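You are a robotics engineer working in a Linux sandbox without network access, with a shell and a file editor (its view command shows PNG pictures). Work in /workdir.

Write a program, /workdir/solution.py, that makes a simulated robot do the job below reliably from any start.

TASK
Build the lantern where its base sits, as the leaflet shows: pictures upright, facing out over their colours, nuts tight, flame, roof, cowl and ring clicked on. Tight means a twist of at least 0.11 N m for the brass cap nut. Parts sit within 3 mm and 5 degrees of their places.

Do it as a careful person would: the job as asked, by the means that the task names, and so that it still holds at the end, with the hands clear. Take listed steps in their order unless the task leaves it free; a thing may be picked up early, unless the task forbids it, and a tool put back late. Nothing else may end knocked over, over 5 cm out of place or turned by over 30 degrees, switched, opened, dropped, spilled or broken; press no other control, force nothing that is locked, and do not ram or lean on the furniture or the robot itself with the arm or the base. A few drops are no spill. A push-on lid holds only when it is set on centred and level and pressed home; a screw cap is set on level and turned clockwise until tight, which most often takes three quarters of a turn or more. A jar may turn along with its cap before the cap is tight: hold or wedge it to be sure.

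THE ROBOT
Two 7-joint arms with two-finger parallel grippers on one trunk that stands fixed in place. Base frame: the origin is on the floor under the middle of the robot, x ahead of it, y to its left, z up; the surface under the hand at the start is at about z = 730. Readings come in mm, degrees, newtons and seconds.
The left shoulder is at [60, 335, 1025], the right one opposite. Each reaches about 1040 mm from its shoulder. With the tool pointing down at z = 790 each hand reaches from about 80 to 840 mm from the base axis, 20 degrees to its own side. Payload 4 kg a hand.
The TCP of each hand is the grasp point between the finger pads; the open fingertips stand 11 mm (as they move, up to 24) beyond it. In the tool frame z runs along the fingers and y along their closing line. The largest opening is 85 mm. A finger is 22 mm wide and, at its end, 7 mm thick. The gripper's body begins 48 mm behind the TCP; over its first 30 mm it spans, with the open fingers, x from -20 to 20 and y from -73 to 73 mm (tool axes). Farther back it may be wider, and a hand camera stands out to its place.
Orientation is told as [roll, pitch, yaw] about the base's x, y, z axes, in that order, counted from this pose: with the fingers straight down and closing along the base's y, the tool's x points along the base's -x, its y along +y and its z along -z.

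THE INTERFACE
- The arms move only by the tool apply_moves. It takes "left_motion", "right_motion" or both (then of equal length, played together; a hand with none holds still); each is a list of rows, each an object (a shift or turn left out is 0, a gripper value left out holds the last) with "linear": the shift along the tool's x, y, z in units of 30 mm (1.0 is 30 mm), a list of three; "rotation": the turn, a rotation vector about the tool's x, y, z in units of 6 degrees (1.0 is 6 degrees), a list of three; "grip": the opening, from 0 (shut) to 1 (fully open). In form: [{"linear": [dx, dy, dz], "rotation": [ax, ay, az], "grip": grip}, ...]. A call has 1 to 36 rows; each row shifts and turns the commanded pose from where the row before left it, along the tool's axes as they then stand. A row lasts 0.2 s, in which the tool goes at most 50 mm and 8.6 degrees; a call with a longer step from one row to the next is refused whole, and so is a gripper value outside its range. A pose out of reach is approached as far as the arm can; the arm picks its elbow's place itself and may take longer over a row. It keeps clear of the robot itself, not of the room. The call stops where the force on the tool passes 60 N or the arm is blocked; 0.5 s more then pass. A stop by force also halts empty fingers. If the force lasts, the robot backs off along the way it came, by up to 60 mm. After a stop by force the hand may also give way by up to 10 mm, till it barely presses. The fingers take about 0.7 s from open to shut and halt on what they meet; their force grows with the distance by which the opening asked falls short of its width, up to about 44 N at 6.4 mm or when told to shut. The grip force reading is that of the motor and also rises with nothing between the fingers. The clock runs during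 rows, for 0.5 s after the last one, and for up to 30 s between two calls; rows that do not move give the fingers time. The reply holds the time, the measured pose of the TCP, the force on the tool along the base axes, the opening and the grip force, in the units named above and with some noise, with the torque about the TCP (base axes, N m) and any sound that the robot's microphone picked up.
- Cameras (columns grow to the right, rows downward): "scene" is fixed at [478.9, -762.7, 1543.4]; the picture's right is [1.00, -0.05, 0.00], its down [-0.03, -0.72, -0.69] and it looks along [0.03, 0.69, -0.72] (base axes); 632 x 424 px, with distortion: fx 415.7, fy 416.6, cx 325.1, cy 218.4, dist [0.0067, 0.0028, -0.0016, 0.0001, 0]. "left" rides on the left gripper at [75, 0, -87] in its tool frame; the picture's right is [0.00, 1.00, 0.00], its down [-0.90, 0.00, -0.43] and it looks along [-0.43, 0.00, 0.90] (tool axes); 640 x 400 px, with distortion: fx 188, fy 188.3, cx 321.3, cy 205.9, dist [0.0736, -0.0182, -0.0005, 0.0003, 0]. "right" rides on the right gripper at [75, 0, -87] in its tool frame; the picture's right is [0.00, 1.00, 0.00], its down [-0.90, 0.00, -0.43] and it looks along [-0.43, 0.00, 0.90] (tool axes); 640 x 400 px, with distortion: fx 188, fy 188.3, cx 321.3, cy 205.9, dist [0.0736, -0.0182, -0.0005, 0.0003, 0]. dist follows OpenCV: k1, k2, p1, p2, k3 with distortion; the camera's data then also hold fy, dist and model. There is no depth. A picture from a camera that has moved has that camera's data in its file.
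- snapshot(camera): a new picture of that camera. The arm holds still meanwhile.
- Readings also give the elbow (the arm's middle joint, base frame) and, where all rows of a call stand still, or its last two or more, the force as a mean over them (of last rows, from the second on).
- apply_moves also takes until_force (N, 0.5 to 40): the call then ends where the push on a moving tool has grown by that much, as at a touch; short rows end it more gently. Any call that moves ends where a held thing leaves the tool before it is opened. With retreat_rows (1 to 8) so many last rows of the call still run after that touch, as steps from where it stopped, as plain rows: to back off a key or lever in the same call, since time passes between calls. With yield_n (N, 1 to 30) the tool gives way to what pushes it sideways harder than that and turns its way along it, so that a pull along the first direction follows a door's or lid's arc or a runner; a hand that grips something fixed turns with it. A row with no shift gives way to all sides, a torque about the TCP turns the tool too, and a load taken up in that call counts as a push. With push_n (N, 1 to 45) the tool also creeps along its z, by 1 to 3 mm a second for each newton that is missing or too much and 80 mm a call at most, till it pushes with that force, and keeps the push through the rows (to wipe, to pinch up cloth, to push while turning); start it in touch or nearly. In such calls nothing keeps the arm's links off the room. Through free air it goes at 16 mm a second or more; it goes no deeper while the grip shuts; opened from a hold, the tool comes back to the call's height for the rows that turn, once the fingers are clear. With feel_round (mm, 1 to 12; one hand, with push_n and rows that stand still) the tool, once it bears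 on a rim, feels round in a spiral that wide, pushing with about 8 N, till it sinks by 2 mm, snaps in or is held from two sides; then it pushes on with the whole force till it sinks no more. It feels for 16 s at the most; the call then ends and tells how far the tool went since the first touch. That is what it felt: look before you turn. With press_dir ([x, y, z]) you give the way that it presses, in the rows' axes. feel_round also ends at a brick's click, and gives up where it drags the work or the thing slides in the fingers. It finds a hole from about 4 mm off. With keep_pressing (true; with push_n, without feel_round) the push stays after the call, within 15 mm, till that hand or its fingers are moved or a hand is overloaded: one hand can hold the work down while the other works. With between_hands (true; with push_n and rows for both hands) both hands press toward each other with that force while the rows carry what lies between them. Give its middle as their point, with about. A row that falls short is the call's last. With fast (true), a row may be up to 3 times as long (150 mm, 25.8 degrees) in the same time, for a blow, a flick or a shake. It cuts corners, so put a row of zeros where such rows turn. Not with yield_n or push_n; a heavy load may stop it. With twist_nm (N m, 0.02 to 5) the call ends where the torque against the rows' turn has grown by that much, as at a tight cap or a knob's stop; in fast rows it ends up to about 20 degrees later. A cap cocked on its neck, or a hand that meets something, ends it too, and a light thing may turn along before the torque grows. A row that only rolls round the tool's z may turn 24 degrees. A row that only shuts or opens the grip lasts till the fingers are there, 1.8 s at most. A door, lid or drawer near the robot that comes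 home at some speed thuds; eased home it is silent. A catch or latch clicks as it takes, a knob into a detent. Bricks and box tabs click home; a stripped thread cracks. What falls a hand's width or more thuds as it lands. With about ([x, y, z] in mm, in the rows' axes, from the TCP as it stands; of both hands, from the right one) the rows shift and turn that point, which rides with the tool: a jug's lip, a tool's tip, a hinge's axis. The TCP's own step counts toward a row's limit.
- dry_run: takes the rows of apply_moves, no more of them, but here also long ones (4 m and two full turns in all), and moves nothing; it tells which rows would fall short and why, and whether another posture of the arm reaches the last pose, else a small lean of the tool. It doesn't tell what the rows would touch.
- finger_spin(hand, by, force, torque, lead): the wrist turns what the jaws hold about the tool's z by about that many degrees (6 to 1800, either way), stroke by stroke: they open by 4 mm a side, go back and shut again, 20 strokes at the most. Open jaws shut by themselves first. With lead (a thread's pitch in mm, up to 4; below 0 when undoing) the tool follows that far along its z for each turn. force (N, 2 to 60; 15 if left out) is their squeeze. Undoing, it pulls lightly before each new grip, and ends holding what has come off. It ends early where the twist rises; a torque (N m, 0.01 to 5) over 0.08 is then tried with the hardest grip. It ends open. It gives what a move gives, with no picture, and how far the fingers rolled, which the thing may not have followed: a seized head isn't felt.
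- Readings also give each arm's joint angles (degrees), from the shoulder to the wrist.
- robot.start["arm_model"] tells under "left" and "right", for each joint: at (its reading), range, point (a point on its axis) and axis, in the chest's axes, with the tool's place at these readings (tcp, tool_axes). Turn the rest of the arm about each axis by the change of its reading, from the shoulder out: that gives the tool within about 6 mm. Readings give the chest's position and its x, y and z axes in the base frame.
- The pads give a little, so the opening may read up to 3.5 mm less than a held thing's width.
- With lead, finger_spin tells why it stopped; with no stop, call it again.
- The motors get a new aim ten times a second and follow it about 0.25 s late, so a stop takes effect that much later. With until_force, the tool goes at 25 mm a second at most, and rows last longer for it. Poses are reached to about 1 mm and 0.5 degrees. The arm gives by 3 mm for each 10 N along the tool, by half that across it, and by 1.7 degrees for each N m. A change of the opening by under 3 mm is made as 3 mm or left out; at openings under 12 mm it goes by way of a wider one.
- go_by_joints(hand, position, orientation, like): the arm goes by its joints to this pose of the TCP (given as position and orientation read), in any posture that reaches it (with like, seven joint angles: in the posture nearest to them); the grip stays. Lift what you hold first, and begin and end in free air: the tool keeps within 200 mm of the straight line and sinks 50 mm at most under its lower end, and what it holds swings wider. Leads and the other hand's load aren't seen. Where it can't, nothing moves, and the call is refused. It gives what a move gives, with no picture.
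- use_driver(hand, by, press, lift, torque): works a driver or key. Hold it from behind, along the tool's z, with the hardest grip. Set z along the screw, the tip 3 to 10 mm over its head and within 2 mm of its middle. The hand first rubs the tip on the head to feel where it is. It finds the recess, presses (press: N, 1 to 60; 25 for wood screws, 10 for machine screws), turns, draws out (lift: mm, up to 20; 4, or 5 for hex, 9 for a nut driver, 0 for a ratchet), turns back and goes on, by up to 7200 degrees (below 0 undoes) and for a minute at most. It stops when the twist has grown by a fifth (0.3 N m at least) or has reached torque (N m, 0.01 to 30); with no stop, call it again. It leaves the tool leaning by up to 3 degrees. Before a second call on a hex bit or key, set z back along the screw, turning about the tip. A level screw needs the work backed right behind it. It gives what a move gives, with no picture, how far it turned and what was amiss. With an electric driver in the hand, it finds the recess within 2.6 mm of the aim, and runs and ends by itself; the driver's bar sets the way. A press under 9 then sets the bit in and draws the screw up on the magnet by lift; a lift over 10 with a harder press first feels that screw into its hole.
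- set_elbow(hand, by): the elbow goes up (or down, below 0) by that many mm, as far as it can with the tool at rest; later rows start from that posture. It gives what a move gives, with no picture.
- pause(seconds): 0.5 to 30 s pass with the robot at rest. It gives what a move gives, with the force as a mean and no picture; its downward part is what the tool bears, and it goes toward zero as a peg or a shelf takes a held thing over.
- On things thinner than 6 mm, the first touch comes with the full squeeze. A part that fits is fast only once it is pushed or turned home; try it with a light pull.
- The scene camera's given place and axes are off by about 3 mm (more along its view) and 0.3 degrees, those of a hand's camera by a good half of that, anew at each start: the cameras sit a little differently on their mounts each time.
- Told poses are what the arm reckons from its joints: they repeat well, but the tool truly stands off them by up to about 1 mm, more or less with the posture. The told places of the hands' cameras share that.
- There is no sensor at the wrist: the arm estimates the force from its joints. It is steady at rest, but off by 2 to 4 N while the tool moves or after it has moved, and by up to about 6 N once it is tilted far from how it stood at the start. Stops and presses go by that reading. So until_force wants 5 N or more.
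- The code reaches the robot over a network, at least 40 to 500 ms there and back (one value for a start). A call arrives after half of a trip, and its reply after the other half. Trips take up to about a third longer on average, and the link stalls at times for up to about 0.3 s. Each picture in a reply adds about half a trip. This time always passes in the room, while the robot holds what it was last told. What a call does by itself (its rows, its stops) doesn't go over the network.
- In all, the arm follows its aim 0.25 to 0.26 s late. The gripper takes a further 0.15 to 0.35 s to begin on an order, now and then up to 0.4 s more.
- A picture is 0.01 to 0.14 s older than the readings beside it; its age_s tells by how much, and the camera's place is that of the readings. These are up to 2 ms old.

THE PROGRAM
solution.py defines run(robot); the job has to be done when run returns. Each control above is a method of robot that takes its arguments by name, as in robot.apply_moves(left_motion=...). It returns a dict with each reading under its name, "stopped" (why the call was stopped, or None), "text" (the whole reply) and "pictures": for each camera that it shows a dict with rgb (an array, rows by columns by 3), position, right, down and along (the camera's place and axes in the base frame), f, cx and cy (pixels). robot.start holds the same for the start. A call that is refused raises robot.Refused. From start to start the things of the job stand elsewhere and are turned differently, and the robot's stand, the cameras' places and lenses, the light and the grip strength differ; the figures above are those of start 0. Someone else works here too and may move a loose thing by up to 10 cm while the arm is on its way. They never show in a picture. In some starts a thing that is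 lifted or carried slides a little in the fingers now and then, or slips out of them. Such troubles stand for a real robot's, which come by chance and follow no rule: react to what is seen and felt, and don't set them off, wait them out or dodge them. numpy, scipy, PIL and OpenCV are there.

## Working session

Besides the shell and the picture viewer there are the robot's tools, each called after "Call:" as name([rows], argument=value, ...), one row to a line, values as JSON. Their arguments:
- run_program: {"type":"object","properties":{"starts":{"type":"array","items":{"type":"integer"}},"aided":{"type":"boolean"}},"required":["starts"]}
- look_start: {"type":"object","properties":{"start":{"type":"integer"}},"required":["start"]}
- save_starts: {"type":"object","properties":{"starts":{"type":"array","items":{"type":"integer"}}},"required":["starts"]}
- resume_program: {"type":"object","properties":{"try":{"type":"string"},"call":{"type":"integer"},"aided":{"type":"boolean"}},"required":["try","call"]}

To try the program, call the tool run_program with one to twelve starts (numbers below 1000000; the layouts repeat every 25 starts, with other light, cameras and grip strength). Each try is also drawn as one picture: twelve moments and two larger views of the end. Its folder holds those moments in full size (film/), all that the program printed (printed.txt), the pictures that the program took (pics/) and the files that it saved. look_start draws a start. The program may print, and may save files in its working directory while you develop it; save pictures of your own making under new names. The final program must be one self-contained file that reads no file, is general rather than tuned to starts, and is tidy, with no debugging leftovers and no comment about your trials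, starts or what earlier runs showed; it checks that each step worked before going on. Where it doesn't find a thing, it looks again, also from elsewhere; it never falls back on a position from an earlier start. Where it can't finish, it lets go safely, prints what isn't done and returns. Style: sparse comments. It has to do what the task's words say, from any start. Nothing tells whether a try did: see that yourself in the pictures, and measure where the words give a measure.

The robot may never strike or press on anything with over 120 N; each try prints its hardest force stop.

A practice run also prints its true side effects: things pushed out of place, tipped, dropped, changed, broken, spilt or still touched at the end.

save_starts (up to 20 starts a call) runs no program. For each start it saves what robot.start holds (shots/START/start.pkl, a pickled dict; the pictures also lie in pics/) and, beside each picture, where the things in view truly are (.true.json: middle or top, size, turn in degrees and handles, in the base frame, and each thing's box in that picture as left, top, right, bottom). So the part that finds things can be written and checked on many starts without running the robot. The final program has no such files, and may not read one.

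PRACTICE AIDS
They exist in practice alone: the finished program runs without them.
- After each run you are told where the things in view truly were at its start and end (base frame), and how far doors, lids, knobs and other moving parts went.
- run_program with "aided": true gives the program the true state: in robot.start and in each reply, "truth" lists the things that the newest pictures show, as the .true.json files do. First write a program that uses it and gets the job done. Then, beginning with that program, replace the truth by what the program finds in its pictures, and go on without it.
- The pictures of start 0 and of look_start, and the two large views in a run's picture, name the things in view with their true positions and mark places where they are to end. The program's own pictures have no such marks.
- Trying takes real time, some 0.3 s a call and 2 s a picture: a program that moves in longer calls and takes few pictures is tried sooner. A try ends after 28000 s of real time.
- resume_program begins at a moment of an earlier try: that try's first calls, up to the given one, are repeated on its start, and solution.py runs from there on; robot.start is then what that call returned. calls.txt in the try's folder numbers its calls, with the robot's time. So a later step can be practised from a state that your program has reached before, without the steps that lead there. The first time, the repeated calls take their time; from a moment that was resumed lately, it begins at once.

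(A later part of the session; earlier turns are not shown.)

```bash
cd /workdir && sed -n 1,40p src/a_geometry.py && cat src/f_arm.py
```

```text
"""Builds the printed lantern with two arms and their hand cameras. Units: mm, degrees, N."""
import contextlib
import functools
import heapq
import itertools
import re

import cv2
import numpy as np
from scipy import ndimage
from scipy.spatial import cKDTree
from scipy.spatial.transform import Rotation

X, Y, Z = np.eye(3)
norm = np.linalg.norm


# ---------------------------------------------------------------- poses

def turn(vector):
    """Pose of a rotation given as a rotation vector in degrees."""
    pose = np.eye(4)
    pose[:3, :3] = cv2.Rodrigues(np.radians(np.asarray(vector, float)))[0]
    return pose


def shift(*vector):
    pose = np.eye(4)
    pose[:3, 3] = np.ravel(vector)
    return pose


def inverse(pose):
    result = np.eye(4)
    result[:3, :3] = pose[:3, :3].T
    result[:3, 3] = -pose[:3, 3] @ pose[:3, :3]
    return result


def carry(pose, points):


# ---------------------------------------------------------------- an arm

UPPER_ARM, FOREARM, WRIST = 420.8, 314.4, 309.5


class Mishap(Exception):
    """A step went wrong in a way that another try may mend."""


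class Slipped(Mishap):
    """The held part has left the fingers."""


class NoWay(Mishap):
    """Things stand in every path to a pose."""


class Lost(Exception):
    """The job cannot be finished."""


def tool_pose(position, yaw, lean=0):
    """Fingers down with the camera looking along `yaw`; a positive lean brings the camera on top."""
    return shift(position) @ turn(yaw * Z) @ turn(lean * Y) @ DOWN


def raised(pose, height):
    return shift(height * Z) @ pose


def withdrawn(tool, distance):
    """The tool pose moved up as steeply as the plane of its pads allows."""
    return shift(distance * unit(Z - tool[2, 1] * tool[:3, 1])) @ tool


def straight(a, b, step):
    """Poses from a, left out, to b."""
    count = max(1, int(np.ceil(np.divide(apart(a, b), (step, 8.4)).max())))
    move, spin = b[:3, 3] - a[:3, 3], rotation_vector(inverse(a) @ b)
    return [shift(move * k / count) @ a @ turn(spin * k / count) for k in range(1, count + 1)]


def rows_through(poses):
    return [{'linear': list(local(a, b[:3, 3]) / 30), 'rotation': list(rotation_vector(inverse(a) @ b) / 6)}
            for a, b in zip(poses, poses[1:])]


class Arm:
    def __init__(self, robot, side):
        self.robot, self.side, self.reply = robot, side, robot.start
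        in_chest = self.reply['arm_model'][side]['point'][1]
        self.shoulder = np.dot(in_chest, self.reply['chest axes']) + self.reply['chest position']
        self.sign = np.sign(in_chest[1])
        self.bias, self.mount, self.grey = np.zeros(3), np.eye(4), np.zeros(3)
        self.aim = self.pose
        self.part = self.hold = self.first_hold = self.width = None
        self.sounds = ''

    @property
    def pose(self):
        pose = shift(self.reply[self.side + '_position'] + self.bias)
        pose[:3, :3] = Rotation.from_euler('xyz', self.reply[self.side + '_orientation'], degrees=True).as_matrix()
        return pose @ DOWN

    @property
    def gap(self):
        return float(np.clip(self.reply[self.side + '_finger_gap'], 0, FULL_GAP))

    @property
    def force(self):
        return np.array(self.reply[self.side + '_contact_force'])

    @property
    def hand(self):
        return Thing(hand_shape(round(self.gap)), self.pose)

    @property
    def rest(self):
        return tool_pose(self.shoulder + (390, 190 * self.sign, -25), 180)

    @property
    def joints(self):
        return self.reply[self.side + '_joint angles']

    @property
    def tangled(self):
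        """Whether the shoulder or the wrist has flipped out of the posture that all plans count on."""
        return self.joints[1] < 0 or abs(self.joints[2]) > 110 or abs(self.joints[4]) > 100

    @property
    def outstretched(self):
        return self.joints[3] < 5

    def wrist(self, pose):
        return pose[..., :3, 3] - WRIST * pose[..., :3, 2]

    def elbow(self, pose):
        way = self.wrist(pose) - self.shoulder
        stretch = norm(way, axis=-1, keepdims=True)
        along = way / stretch
        share = np.minimum((UPPER_ARM ** 2 - FOREARM ** 2 + stretch ** 2) / (2 * stretch), UPPER_ARM)
        return self.shoulder + share * along + np.sqrt(UPPER_ARM ** 2 - share ** 2) * unit(Z - along * along[..., 2:])

    def bones(self, pose):
        joints = [self.shoulder, self.elbow(pose), self.wrist(pose), carry(pose, -160 * Z)]
        return join(outline(joints, 40))[0]

    def posture(self, pose):
        """Stretch of the arm, bend of the wrist and roll of the hand, with the elbow up."""
        wrist = self.wrist(pose)
        forearm = unit(wrist - self.elbow(pose))
        x, y, z = np.einsum('...i,...ij->j...', forearm, pose[..., :3, :3])
        downward = np.sign(forearm[..., 2] * z - pose[..., 2, 2])
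        return norm(wrist - self.shoulder, axis=-1), np.degrees(np.arccos(z)), bearing(downward * np.array([x, y]))

    def strain(self, pose):
        """Small in mid-range, 1 at the limit of the arm's joints."""
        stretch, bend, roll = self.posture(pose)
        return np.abs([(stretch - 515) / 216, (bend - 66) / 45, roll / 156]).max(0) ** 8

    def eased(self, pose):
        """The pose, leaning towards the shoulder as far as it must to be in reach."""
        for _ in range(25):
            stretch, bend, _ = self.posture(pose)
            if stretch < 731 and bend < 112:
                break
            pose = pose @ turn(2 * unit(swing(Z, local(pose, 2 * pose[:3, 3] - self.shoulder))))
        return pose

    def aloft(self, pose):
        """The pose, moved to a height where the arm may change its posture."""
        return self.eased(raised(pose, max(self.shoulder[2] + 45 - pose[2, 3], 0)))

    def sweep(self, a, b):
        """Poses from a, left out, to b, rolling the way that the wrist can."""
        ends = []
        for pose in a, b:
            lean = swing(-Z, pose[:3, 2])
            yaw = bearing(-(turn(-lean) @ pose)[:3, 0])
            expected = self.posture(pose)[2] + bearing(self.wrist(pose) - self.shoulder) + 180
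            ends.append(np.r_[pose[:3, 3], lean, expected + (yaw - expected + 180) % 360 - 180])
        change = ends[1] - ends[0]
        count = int(max(norm(change[:3]) / 34, (norm(change[3:6]) + abs(change[6])) / 8.3)) + 1
        return [self.eased(shift(v[:3]) @ turn(v[3:6]) @ turn(v[6] * Z) @ DOWN)
                for v in np.linspace(*ends, count + 1)[1:]]

    def call(self, control, **arguments):
        try:
            self.reply = getattr(self.robot, control)(**arguments)
        except self.robot.Refused as refusal:
            raise Mishap(f'the robot refused a move: {refusal}')
        stopped = self.reply['stopped'] or ''
        self.sounds += ''.join(row for row in self.reply['text'].splitlines() if row.startswith('heard'))
        if stopped or control != 'apply_moves':
            self.aim = self.pose
        if self.part:
            self.part.pose = self.pose @ self.hold
            if 'left the tool' in stopped or self.gap < 0.5 * self.width:
                part, self.part, self.aim = self.part, None, self.pose
                raise Slipped(f'the {part.name} slipped out')
        return stopped

    def send(self, rows, **options):
        return self.call('apply_moves', **{self.side + '_motion': rows}, **options)

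    def manages(self, poses):
        rows = rows_through([self.aim] + poses[:-1:1 + len(poses) // 35] + poses[-1:])
        return 'fall short' not in self.robot.dry_run(**{self.side + '_motion': rows})['text']

    def follow(self, poses, gap=None, step=36.0, slack=18, **options):
        """Moves through the poses, setting the gap after the first; tells whether one of the options stopped it."""
        legs = [straight(a, b, step) for a, b in zip([self.aim] + poses, poses)]
        path = sum(legs, [])
        rows = rows_through([self.aim] + path)
        if gap is not None:
            rows[len(legs[0])]['grip'] = min(gap / FULL_GAP, 1.0)
        for first in range(0, len(rows), 36):
            stopped, end = self.send(rows[first:first + 36], **options), path[first:first + 36][-1]
            if stopped and options:
                return True
            if stopped or np.greater(apart(self.pose, end), (slack, 8)).any():
                self.aim = self.pose
                raise Mishap(f'the {self.side} arm was held up')
            self.aim = end
        return False

    def feel(self, pose, step, force=7):
        """Goes straight to the pose unless something bears against the hand; tells whether it got there."""
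        for _ in range(20):
            before = self.pose
            if not self.follow([pose], step=step, until_force=force):
                return True
            if apart(before, self.pose)[0] < 1.2:
                break
            step = min(step, 1.5) if apart(self.pose, pose)[0] < 30 else step
        return False

    def approach(self, pose, point=20 * Z):
        """Feels down to the pose; its last short steps average out the scatter of a point that rides with the hand."""
        self.aim = self.pose
        if not self.feel(withdrawn(pose, 4.5), 5):
            return False
        for count, height in enumerate((4.5, 3, 1.5), 1):
            miss = carry(withdrawn(pose, height), point) - carry(self.pose, point)
            if miss[2] < -2.5:
                return False
            self.follow([shift(miss / count) @ withdrawn(self.aim, -1.5)] * 2)
        self.aim = pose
        return True

    def feel_round(self):
        self.send([{}] * 2, push_n=8, press_dir=list(-self.pose[2, :3]), feel_round=3)
        self.aim = self.pose

    def bear_down(self):
        """Presses harder and harder, giving way sideways, till something snaps."""
        start, idle = self.pose, self.force
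        while 'snap' not in self.sounds and self.force[2] < 50 and self.pose[2, 3] > start[2, 3] - 8:
            self.follow([shift(*0.2 * (self.force - idle)[:2], -3) @ self.aim] * 2, step=1.5, slack=70)
        self.follow([self.pose], step=8)

    def come_to_rest(self):
        for _ in range(5):
            before = self.pose
            self.send([{}])
            if apart(before, self.pose)[0] < 0.4:
                break

    def set_gap(self, gap):
        self.send([{'grip': min(gap / FULL_GAP, 1.0)}])

    def unfold(self, pose):
        """Goes to the pose by its joints, and ends with the elbow up."""
        heading, roll = bearing(self.wrist(pose) - self.shoulder), self.posture(pose)[2]
        self.call('go_by_joints', hand=self.side, position=list(pose[:3, 3] - self.bias),
                  orientation=list(Rotation.from_matrix((pose @ DOWN)[:3, :3]).as_euler('xyz', degrees=True)),
                  like=[-heading * self.sign, 30, 0, 80, 0, 70, -roll * self.sign])

    def look(self):
        return View(self.robot.snapshot(camera=self.side)['pictures'][self.side], self)
```

```bash
cd /workdir && cat src/e_find.py
```

```text
# ---------------------------------------------------------------- finding things

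PAPER_TINT = (0, 0.07, 0)
FACE = carry(turn(90 * X), plane((-42, 4), (42, 112), 4, -1.8).reshape(-1, 3))


def ramp(values, low, high):
    return np.clip((values - low) / (high - low), 0, 1)


def likeness(colour, tint):
    """How much each pixel looks like a colour, from its tint against the board's grey."""
    red, yellow, light = np.moveaxis(tint, -1, 0)
    return {'brass': lambda: ramp(yellow, 0.3, 0.6) * ramp(yellow - 1.3 * red, 0, 0.15),
            'copper': lambda: ramp(red, 0.3, 0.45) * ramp(yellow, 0.1, 0.3) * ramp(1.5 * red - yellow, 0, 0.15),
            'cream': lambda: (2 * ramp(yellow + 0.3 * red + 0.15 * np.clip(light, -0.5, 0.2), 0, 0.2)
                              * ramp(-yellow, -0.55, -0.35)),
            'wood': lambda: ramp(yellow, 0.15, 0.3) * ramp(red, 0.1, 0.2),
            'teal': lambda: ramp(-red, 0.15, 0.4) * ramp(-np.abs(yellow), -0.35, -0.2),
            'blue': lambda: ramp(-yellow, 0.1, 0.35) * ramp(-red, -0.3, -0.1),
            'magenta': lambda: ramp(red, 0.2, 0.5) * ramp(-yellow, 0, 0.25),
            'green': lambda: ramp(-red, 0.05, 0.25) * ramp(yellow, 0.15, 0.35),
            'orange': lambda: ramp(red, 0.15, 0.35) * ramp(yellow, 0.45, 0.7)}[colour]().astype(np.float32)


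def correlate(image, template):
    return cv2.matchTemplate(image, template, cv2.TM_CCORR)


def peak(scores):
    return np.unravel_index(np.argmax(scores), scores.shape)


def find_base(views, height):
    """Rough pose of the base from the four coloured marks round its teal top, or None."""
    step, best = 3.0, (0.4, None)
    grid = plane((300, -650), (1000, 650), step, height)
    around = plane((-84, -84), (84, 84), step, 0)
    for view in views:
        tint, seen = sample(view.tint, view.project(grid)), view.shows(grid)
        if seen.sum() < 2000:
            continue
        tint -= np.median(tint[seen], 0)
        layers = [likeness(colour, tint) * seen for colour in MARKS + ('teal',)]
        for yaw in range(0, 360, 3):
            areas = [(np.abs(local(side, around) - 66 * X) < (5, 30, 1)).all(2) for side in turn(yaw * Z) @ QUARTERS]
            areas.append(norm(around, axis=2) < 56)
            scores = sum(correlate(layer, np.float32(area / area.sum())) for layer, area in zip(layers, areas)) / 5
            scores *= 1 if view.arm else 0.7
            if scores.max() > best[0]:
                best = scores.max(), shift(grid[peak(scores)] + (84, 84, 0)) @ turn(yaw * Z)
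    return best[1]


class Patch:
    """A view laid flat on a level grid, without the pixels that known things explain."""

    def __init__(self, view, grid, known):
        self.view, self.grid, self.step = view, grid, grid[0, 1, 0] - grid[0, 0, 0]
        pixels = view.project(grid)
        self.tint = sample(view.tint, pixels) - np.float32(view.arm.grey)
        self.valid = np.float32(sample(view.free * (1 - view.silhouette(known, 1)), pixels) > 0.99)
        self.grain = grain(self.tint) * self.valid[..., None]

    def flatten(self, points):
        eye, origin = self.view.eye, self.grid[0, 0]
        flat = eye + (points - eye) * (origin[2] - eye[2]) / np.minimum(points[:, 2:] - eye[2], -1)
        return (flat - origin)[:, :2] / self.step

    def contrast(self, colour, inside, band):
        """For each shift: the colour inside an outline less that round it, and the share of it in sight."""
        layer = likeness(colour, self.tint) * self.valid
        areas = [area / (area.sum() + 1) for area in (inside, band)]
        shares = [correlate(self.valid, area) for area in areas]
        means = [correlate(layer, area) / (share + 0.02) for area, share in zip(areas, shares)]
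        share = np.maximum(shares[0] * shares[1], 0)
        return np.tanh(means[0] - means[1]) * share, share

    def match(self, kind, pose, play):
        """How well the part at this pose explains the patch, for each shift by up to `play` cells."""
        size = np.subtract(self.valid.shape, 2 * play)
        whole, inside = (fill([self.flatten(carry(pose, hull)) - play for hull in shape.hulls], size)
                         for shape in (kind, kind.coloured))
        contrast, share = self.contrast(kind.colour, inside, cv2.dilate(whole, None, iterations=3) - whole)
        points, tangents = visible_edges(self.view, kind, pose)
        cells = self.flatten(carry(pose, points))
        columns, rows = np.clip(np.round(cells - play), 0, size[::-1] - 1).astype(int).T
        template = np.zeros((*size, 2), np.float32)
        template[rows, columns] = doubled(unit(self.flatten(carry(pose, points + tangents)) - cells))
        edges = correlate(self.grain, template) / (norm(template, axis=2).sum() + 15)
        return contrast + 2 * edges * np.sqrt(share), share


def disc(radius, size):
    return np.float32(norm(plane((-size, -size), (size, size), 1, 0), axis=2) <= radius)


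def pooled(results):
    scores, shares = np.sum(results, 0)
    return scores / (shares + 0.25)


class Scene:
    """What is known to stand where."""

    def __init__(self, site):
        self.site = site
        self.stands = [Part('stand', shape, pose, 2 * shape.half[2], stand=pose)
                       for shape, poses in [(RACK, RACKS), (PEG, PEGS)] for pose in site @ poses]
        self.jig = [Thing(shape, site) for shape in JIG] + self.stands
        self.parts = leaflet(site)
        self.depth = BOARD_HIGH[0] + 30

    def known(self, without=None, near=None, within=0):
        things = [thing for thing in self.jig + self.parts if thing is not without and thing.pose is not None]
        return [t for t in things if near is None or norm(t.centre - near) < within + t.shape.radius]

    def floor(self, points, grow=0):
        (x, y, _), height = np.moveaxis(local(self.site, points), -1, 0), TABLE
        for top in FLOORS:
            over = (abs(x - top.centre[0]) < top.half[0] + grow) & (abs(y - top.centre[1]) < top.half[1] + grow)
            height = np.where(over, top.centre[2] + top.half[2], height)
        return self.site[2, 3] + height

    def laid(self, kind, attitude, spot, floor=None):
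        """Pose of a part with its middle over the spot, lowered till it touches."""
        pose = shift(spot) @ attitude @ shift(-kind.coloured.centre)
        points = carry(pose, kind.points)
        return shift(np.max((self.floor(points) if floor is None else floor) - points[:, 2]) * Z) @ pose

    def shelves(self, part):
        """The things that a part which has been handled may have come to lie on."""
        return [thing for thing in self.known(part) if thing.shape in (BASE, FRAME) and part.origin is not None]

    def sightings(self, part, views, count):
        """Spots where the views agree on a blob of the part's colour and size."""
        kind, step, found = part.shape, 3.0, []
        radius = kind.foot / step
        size = int(radius) + 7
        hole = disc(0.6 * radius, size) * (kind is FRAME)
        inside, band = disc(0.8 * radius, size) - hole, disc(size, size) - disc(1.2 * radius + 1, size) + hole
        areas = [(self.site[:3, 3] + (-15, -60, height), (275, 560), None) for height in (TABLE, BOARD)]
        areas += [(np.r_[shelf.centre[:2], shelf.top], 70 + step * size, shelf) for shelf in self.shelves(part)]
        for middle, half, shelf in areas:
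            grid = plane(middle[:2] - half, middle[:2] + half, step, middle[2] + min(kind.foot, 12))
            patches = (Patch(view, grid, self.known(shelf)) for view in views)
            scores = pooled([patch.contrast(kind.colour, inside, band) for patch in patches])
            tops = (scores == cv2.dilate(scores, np.ones((7, 7)))) & (scores > 0.12)
            found += zip(scores[tops], grid[size:-size, size:-size][tops])
        spots = []
        for _, spot in sorted(found, key=lambda sighting: -sighting[0]):
            if all(norm((spot - other)[:2]) > 15 for other in spots):
                spots.append(spot)
        return spots[:count]

    def recognise(self, part, views, spot, thorough=False):
        """Best score and pose for the part lying about at the spot; if thorough, it may lean on something."""
        kind, step = part.shape, 0.8 if part.shape is NUT else 1.3
        floors = set(self.floor(join(circle(share * kind.radius + 3, spot) for share in (0.5, 1))[0]))
        beneath = [shelf for shelf in self.shelves(part)
                   if np.abs(local(shelf.pose, spot)[:2]).max() < 72 and 0 < spot[2] - shelf.top < 50]
        floors = {round(height, 1) for height in [*floors, *(shelf.top for shelf in beneath)]}
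        play = int(max(20, kind.radius - kind.foot) / step)
        stances = list(itertools.product(kind.tilts, floors))
        if thorough:
            stances += [(tilt, None) for tilt in range(22, 170, 22)]
        if norm((spot - part.seat[:3, 3])[:2]) < 10:
            stances += [(0, pose[2, 3]) for pose in (part.seat, part.pose) if pose is not None]
        half = step * (play + int(1.7 * kind.radius / step) + 6)
        known, grid = self.known(part, spot, 250), plane(spot[:2] - half, spot[:2] + half, step, spot[2])
        screens = [thing for thing in known if all(thing.top > shelf.top + 1 for shelf in beneath)]
        patches = [Patch(view, grid, screens) for view in views]
        guesses = []
        for tilt, floor in stances:
            tried, stride = [], 24 if not floor else 15 if kind.radius < 30 else 8
            for yaw in range(0, 360 if tilt % 180 else 360 // kind.folds, stride):
                pose = self.laid(kind, turn(yaw * Z) @ turn(tilt * X), spot, floor)
                scores = pooled([patch.match(kind, pose, play) for patch in patches])
                row, column = np.subtract(peak(scores), play)
                tried.append((scores.max(), bool(floor), shift(step * column, step * row, 0) @ pose))
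            guesses += [b for a, b, c in zip(tried[-1:] + tried, tried, tried[1:] + tried) if b[0] >= max(a[0], c[0])]
        results = []
        for _, resting, pose in sorted(guesses, key=lambda guess: -guess[0] - 0.15 * guess[1])[:10 if thorough else 4]:
            for steady in {resting, len(floors) == 1 and not thorough}:
                spread = (3, 3, 0.4, 0.7, 0.7, 10) if steady else (3, 3, 3, 10, 10, 10)
                refined = pose
                for reach in (3, 1.5) if steady else (4, 3, 1.5):
                    refined, support = fit(kind, refined, views, spread, reach, others=known)
                score = pooled([patch.match(kind, refined, 1) for patch in patches]).max()
                overturned = refined[2, 2] < -0.7 and kind in (CUP, BODY)
                corners = carry(refined, kind.corners)
                buried = np.max(self.floor(corners, -2) - corners[:, 2]) > 4 and apart(refined, part.seat)[0] > 8
                results.append((score / 4 + support / 2 + 0.03 * steady - 0.15 * (overturned or buried), refined))
        return max(results, key=lambda result: result[0])

    def trace(self, part, views, within):
        """Best score and pose for a box-shaped part that leans or lies anyhow near its last known pose."""
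        kind, known, found = part.shape, self.known(part, part.centre, 350), [(part.pose, np.inf)]
        edges = Box(-kind.half, kind.half, shift(kind.centre), 2 * np.sqrt(kind.half)).contour(None)
        padded = Shape(Box(-kind.half - 5, kind.half + 5, shift(kind.centre)))
        twins = [Thing(padded, thing.pose) for thing in known if thing.shape is kind]
        for edge in straight_edges(views, part.centre, within + 50, self.site[2, 3] + np.arange(TABLE - 2, 150, 1.5)):
            poses = poses_along(kind, *edge)
            corners = carry_all(poses, kind.corners)
            lowest, middles = np.min(corners[..., 2] - self.floor(corners, -2), 1), corners.mean(1)
            possible = (lowest > -4) & (lowest < 40) & (norm((middles - part.centre)[:, :2], axis=1) < within)
            for twin in twins:
                possible &= padded.distance(local(twin.pose, middles)) > 2
            scores = sum(view.agreement(*edges, poses[possible]) for view in views)
            found += heapq.nlargest(8, zip(poses[possible], scores), key=lambda entry: entry[1])
        poses = shortlist(kind, *map(np.array, zip(*found)), 30, 6)
        for _ in range(3):
            best, support = best_fit(kind, [(pose, (3, 3, 3, 5, 5, 5), 0) for pose in poses], views, known + twins)
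            best = self.orient(part, best, views) if part.mark else best
            poses = [best @ shift(z * Z) @ turn(roll * Z) for z in (-10, -5, 0, 5, 10) for roll in (-25, 0, 25)]
        return support, best

    def orient(self, panel, pose, views):
        """Of the poses that give a panel this outline, the one that its picture and its last known pose bear out."""
        known = self.known(panel, carry(pose, PANEL.centre), 200)

        def worth(option):
            points, total = carry(option, FACE), -apart(option, panel.pose)[1]
            for view in views:
                facing, shown = unit(local(option, view.eye) - PANEL.centre)[1], unscreened(view, points, known)
                ink = likeness(panel.mark, sample(view.tint, view.project(points)) - view.arm.grey - PAPER_TINT)
                total += 30 * facing * np.sum(ink[shown] - 0.05)
                if panel.mark == 'green' and facing > 0.3:  # only the leaf is broader at its foot
                    total += 20 * np.sum((ink * np.sign(PANEL.centre - FACE)[:, 2])[shown & shown[::-1]])
            return total
        return max(combined([pose], QUARTERS[::2], PANEL_SIDES[::2]), key=worth)

    def examine(self, part, views):
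        """Best score and pose for a part near its last known pose, with as much effort as that takes."""
        score, pose = (0, None) if part.shape is PANEL else self.recognise(part, views, part.spot)
        if score > 0.62:
            return score, pose
        if part.shape in BOXES:
            return max((score - 0.12, pose), self.trace(part, views, 60), key=lambda result: result[0])
        spot = carry(pose, part.shape.coloured.centre) if score > 0.35 else part.spot
        leaning = self.recognise(part, views, spot, True)
        return leaning if leaning[0] > score + 0.03 else (score, pose)

    def clearest(self, views, spot, count):
        probes, known = circle(14, spot, 9)[0], self.known(None, spot, 250)

        def worth(view):
            unhidden = view.shows(probes) & (sample(view.silhouette(known, 0), view.project(probes)) < 0.5)
            return np.mean(unhidden) ** 2 / norm(view.eye - spot)
        return sorted(views, key=worth)[-count:]

    def discover(self, parts, views):
        """Gives the parts, all of one kind and unplaced, the likeliest poses that the views offer."""
        kind, results = parts[0].shape, []

        def near(spot, poses):
            return sum(norm((carry(pose, kind.centre) - spot)[:2]) < kind.radius + 3 for pose in poses)

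        def free(spot, taken):
            return not near(spot, taken) and near(spot, parts[0].refuted) < 2

        for spot in self.sightings(parts[0], views, len(parts) + 7):
            certain = [pose for score, pose in results if score > 0.6]
            if len(certain) < len(parts) and free(spot, certain):
                results.append(self.recognise(parts[0], self.clearest(views, spot, 3), spot))
        chosen = []
        for score, pose in sorted(results, key=lambda result: -result[0]):
            if score > 0.42 and free(carry(pose, kind.centre), chosen):
                chosen.append(pose)
        for part, pose in zip(parts, chosen):
            part.pose = pose
            self.depth = max(self.depth, local(self.site, part.centre)[0] + kind.radius + 20)

    def sort_panels(self, views):
        """Tells by their colours which panel stands in which rack and which way it faces, and whether that is plain."""
        panels = [part for part in self.parts if part.mark]
        screens = [Thing(PANEL, rack) for rack in RACKS]
        face, evidence = FACE[FACE[:, 2] > 22], {}
        for (index, rack), flip in itertools.product(enumerate(RACKS), QUARTERS[::2]):
            points, tints = carry(self.site @ rack @ flip, face), [np.zeros((200, 3))]
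            for view in views:
                eye, flat = local(self.site, view.eye), local(self.site, points)
                if unit(local(rack @ flip, eye) - PANEL.centre)[1] > 0.2:
                    shown = view.shows(points) & ~np.any([screen.hides(eye, flat, -0.1) for screen in screens], 0)
                    tints.append(sample(view.tint, view.project(points))[shown] - view.arm.grey - PAPER_TINT)
            for panel in panels:
                amount = likeness(panel.mark, np.vstack(tints)).mean()
                if amount >= evidence.get((panel, index), (0,))[0]:
                    evidence[panel, index] = amount, self.site @ rack @ flip
        order = max(itertools.permutations(range(4)), key=lambda order: sum(evidence[k][0] for k in zip(panels, order)))
        for panel, index in zip(panels, order):
            amount, panel.pose = evidence[panel, index]
            panel.certain = amount > 0.012
        return all(panel.certain for panel in panels)

    def anchor(self, view, mates, screens):
        """Takes the arm's error out of a view, by the base, its rods, the frame once it is on and the mates."""
        screens = [thing for thing in screens if thing.shape is not BASE]
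        frame = [part for part in self.parts if part.shape is FRAME and part.done and part not in mates]
        edges = []
        for (points, tangents), response in (BASE_BORDERS, ridges), (BASE_EDGES, steps):
            shown = unscreened(view, carry(self.site, points), screens)
            edges.append((self.site, points[shown], tangents[shown], response))
        for thing in mates + frame + [thing for thing in self.jig if thing.shape in RODS]:
            others = [screen for screen in screens if screen is not thing]
            edges.append((thing.pose, *visible_edges(view, thing.shape, thing.pose, others), steps))
        tracks = [(view, carry(pose, points), tangents @ pose[:3, :3].T, response,
                   view.scale(carry(pose, points.mean(0))), lambda values, points: view.project(points - values))
                  for pose, points, tangents, response in edges if len(points) > 5]
        view.offset = solve_edges(tracks, [1.0] * 3, [4, 4, 3, 2, 1.5, 1, 1], 60)[0]
```

```bash
cd /workdir && cat src/*.py > solution.py && cp solution.py old/solution_030.py && rm -rf old/src_030 && cp -r src old/src_030 && wc -l solution.py && awk 'length>120' solution.py | wc -l && grep -nE "open\(|pickle|truth|import os|import time|print\(" solution.py; python -m pyflakes solution.py 2>&1 | head; OMP_NUM_THREADS=1 timeout 560 python tools/smoke.py 8 | grep -v strain | tail
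```

```text
2159 solution.py
0
2098:                print(f'Trouble: {mishap}.')
2123:                print(f'Trouble: {mishap}.')
2156:        print(f'Stopped: {trouble}.')
2159:    print('Not done: ' + ', '.join(left) + '.' if left else 'The lantern is built.')
python3.13: No module named pyflakes
 833.3     l sight 1  [665.  112.5 897.8] [  0.  18. -90.] F [0 0 0] M [0, 0, 0] g 3 0 q [1 1 1 1 1 1 1]
 833.3     look 93 l recover/put_down/insert/sight
 833.3     look 94 r recover/put_down/insert/sight
 833.3   fit None [93, 94] sup 0.80 d [0. 0. 0.] rot [0. 0. 0.] -> [665. 115. 739.] t0.0@0 off
 833.3   held PANEL [93, 94] sup 0.80 d [0. 0. 0.] rot [0. 0. 0.] off [0. 0. 0.] [0. 0. 0.] cpu 1
 833.3 SIGHT flower panel part [665. 115. 789.] t0.0@-125 seat [665. 115. 739.] t0.0@0 yaw 90.0/90.0 
 835.1     l insert 5 {'until_force': 7} [665.  112.5 874.8] [ -0.  18. -90.] F [0 0 0] M [0, 0, 0] g 3 0 q [1 1 1 1 1 1 1]
20
The lantern is built.
sim 1578 calls 599 pics 169
```

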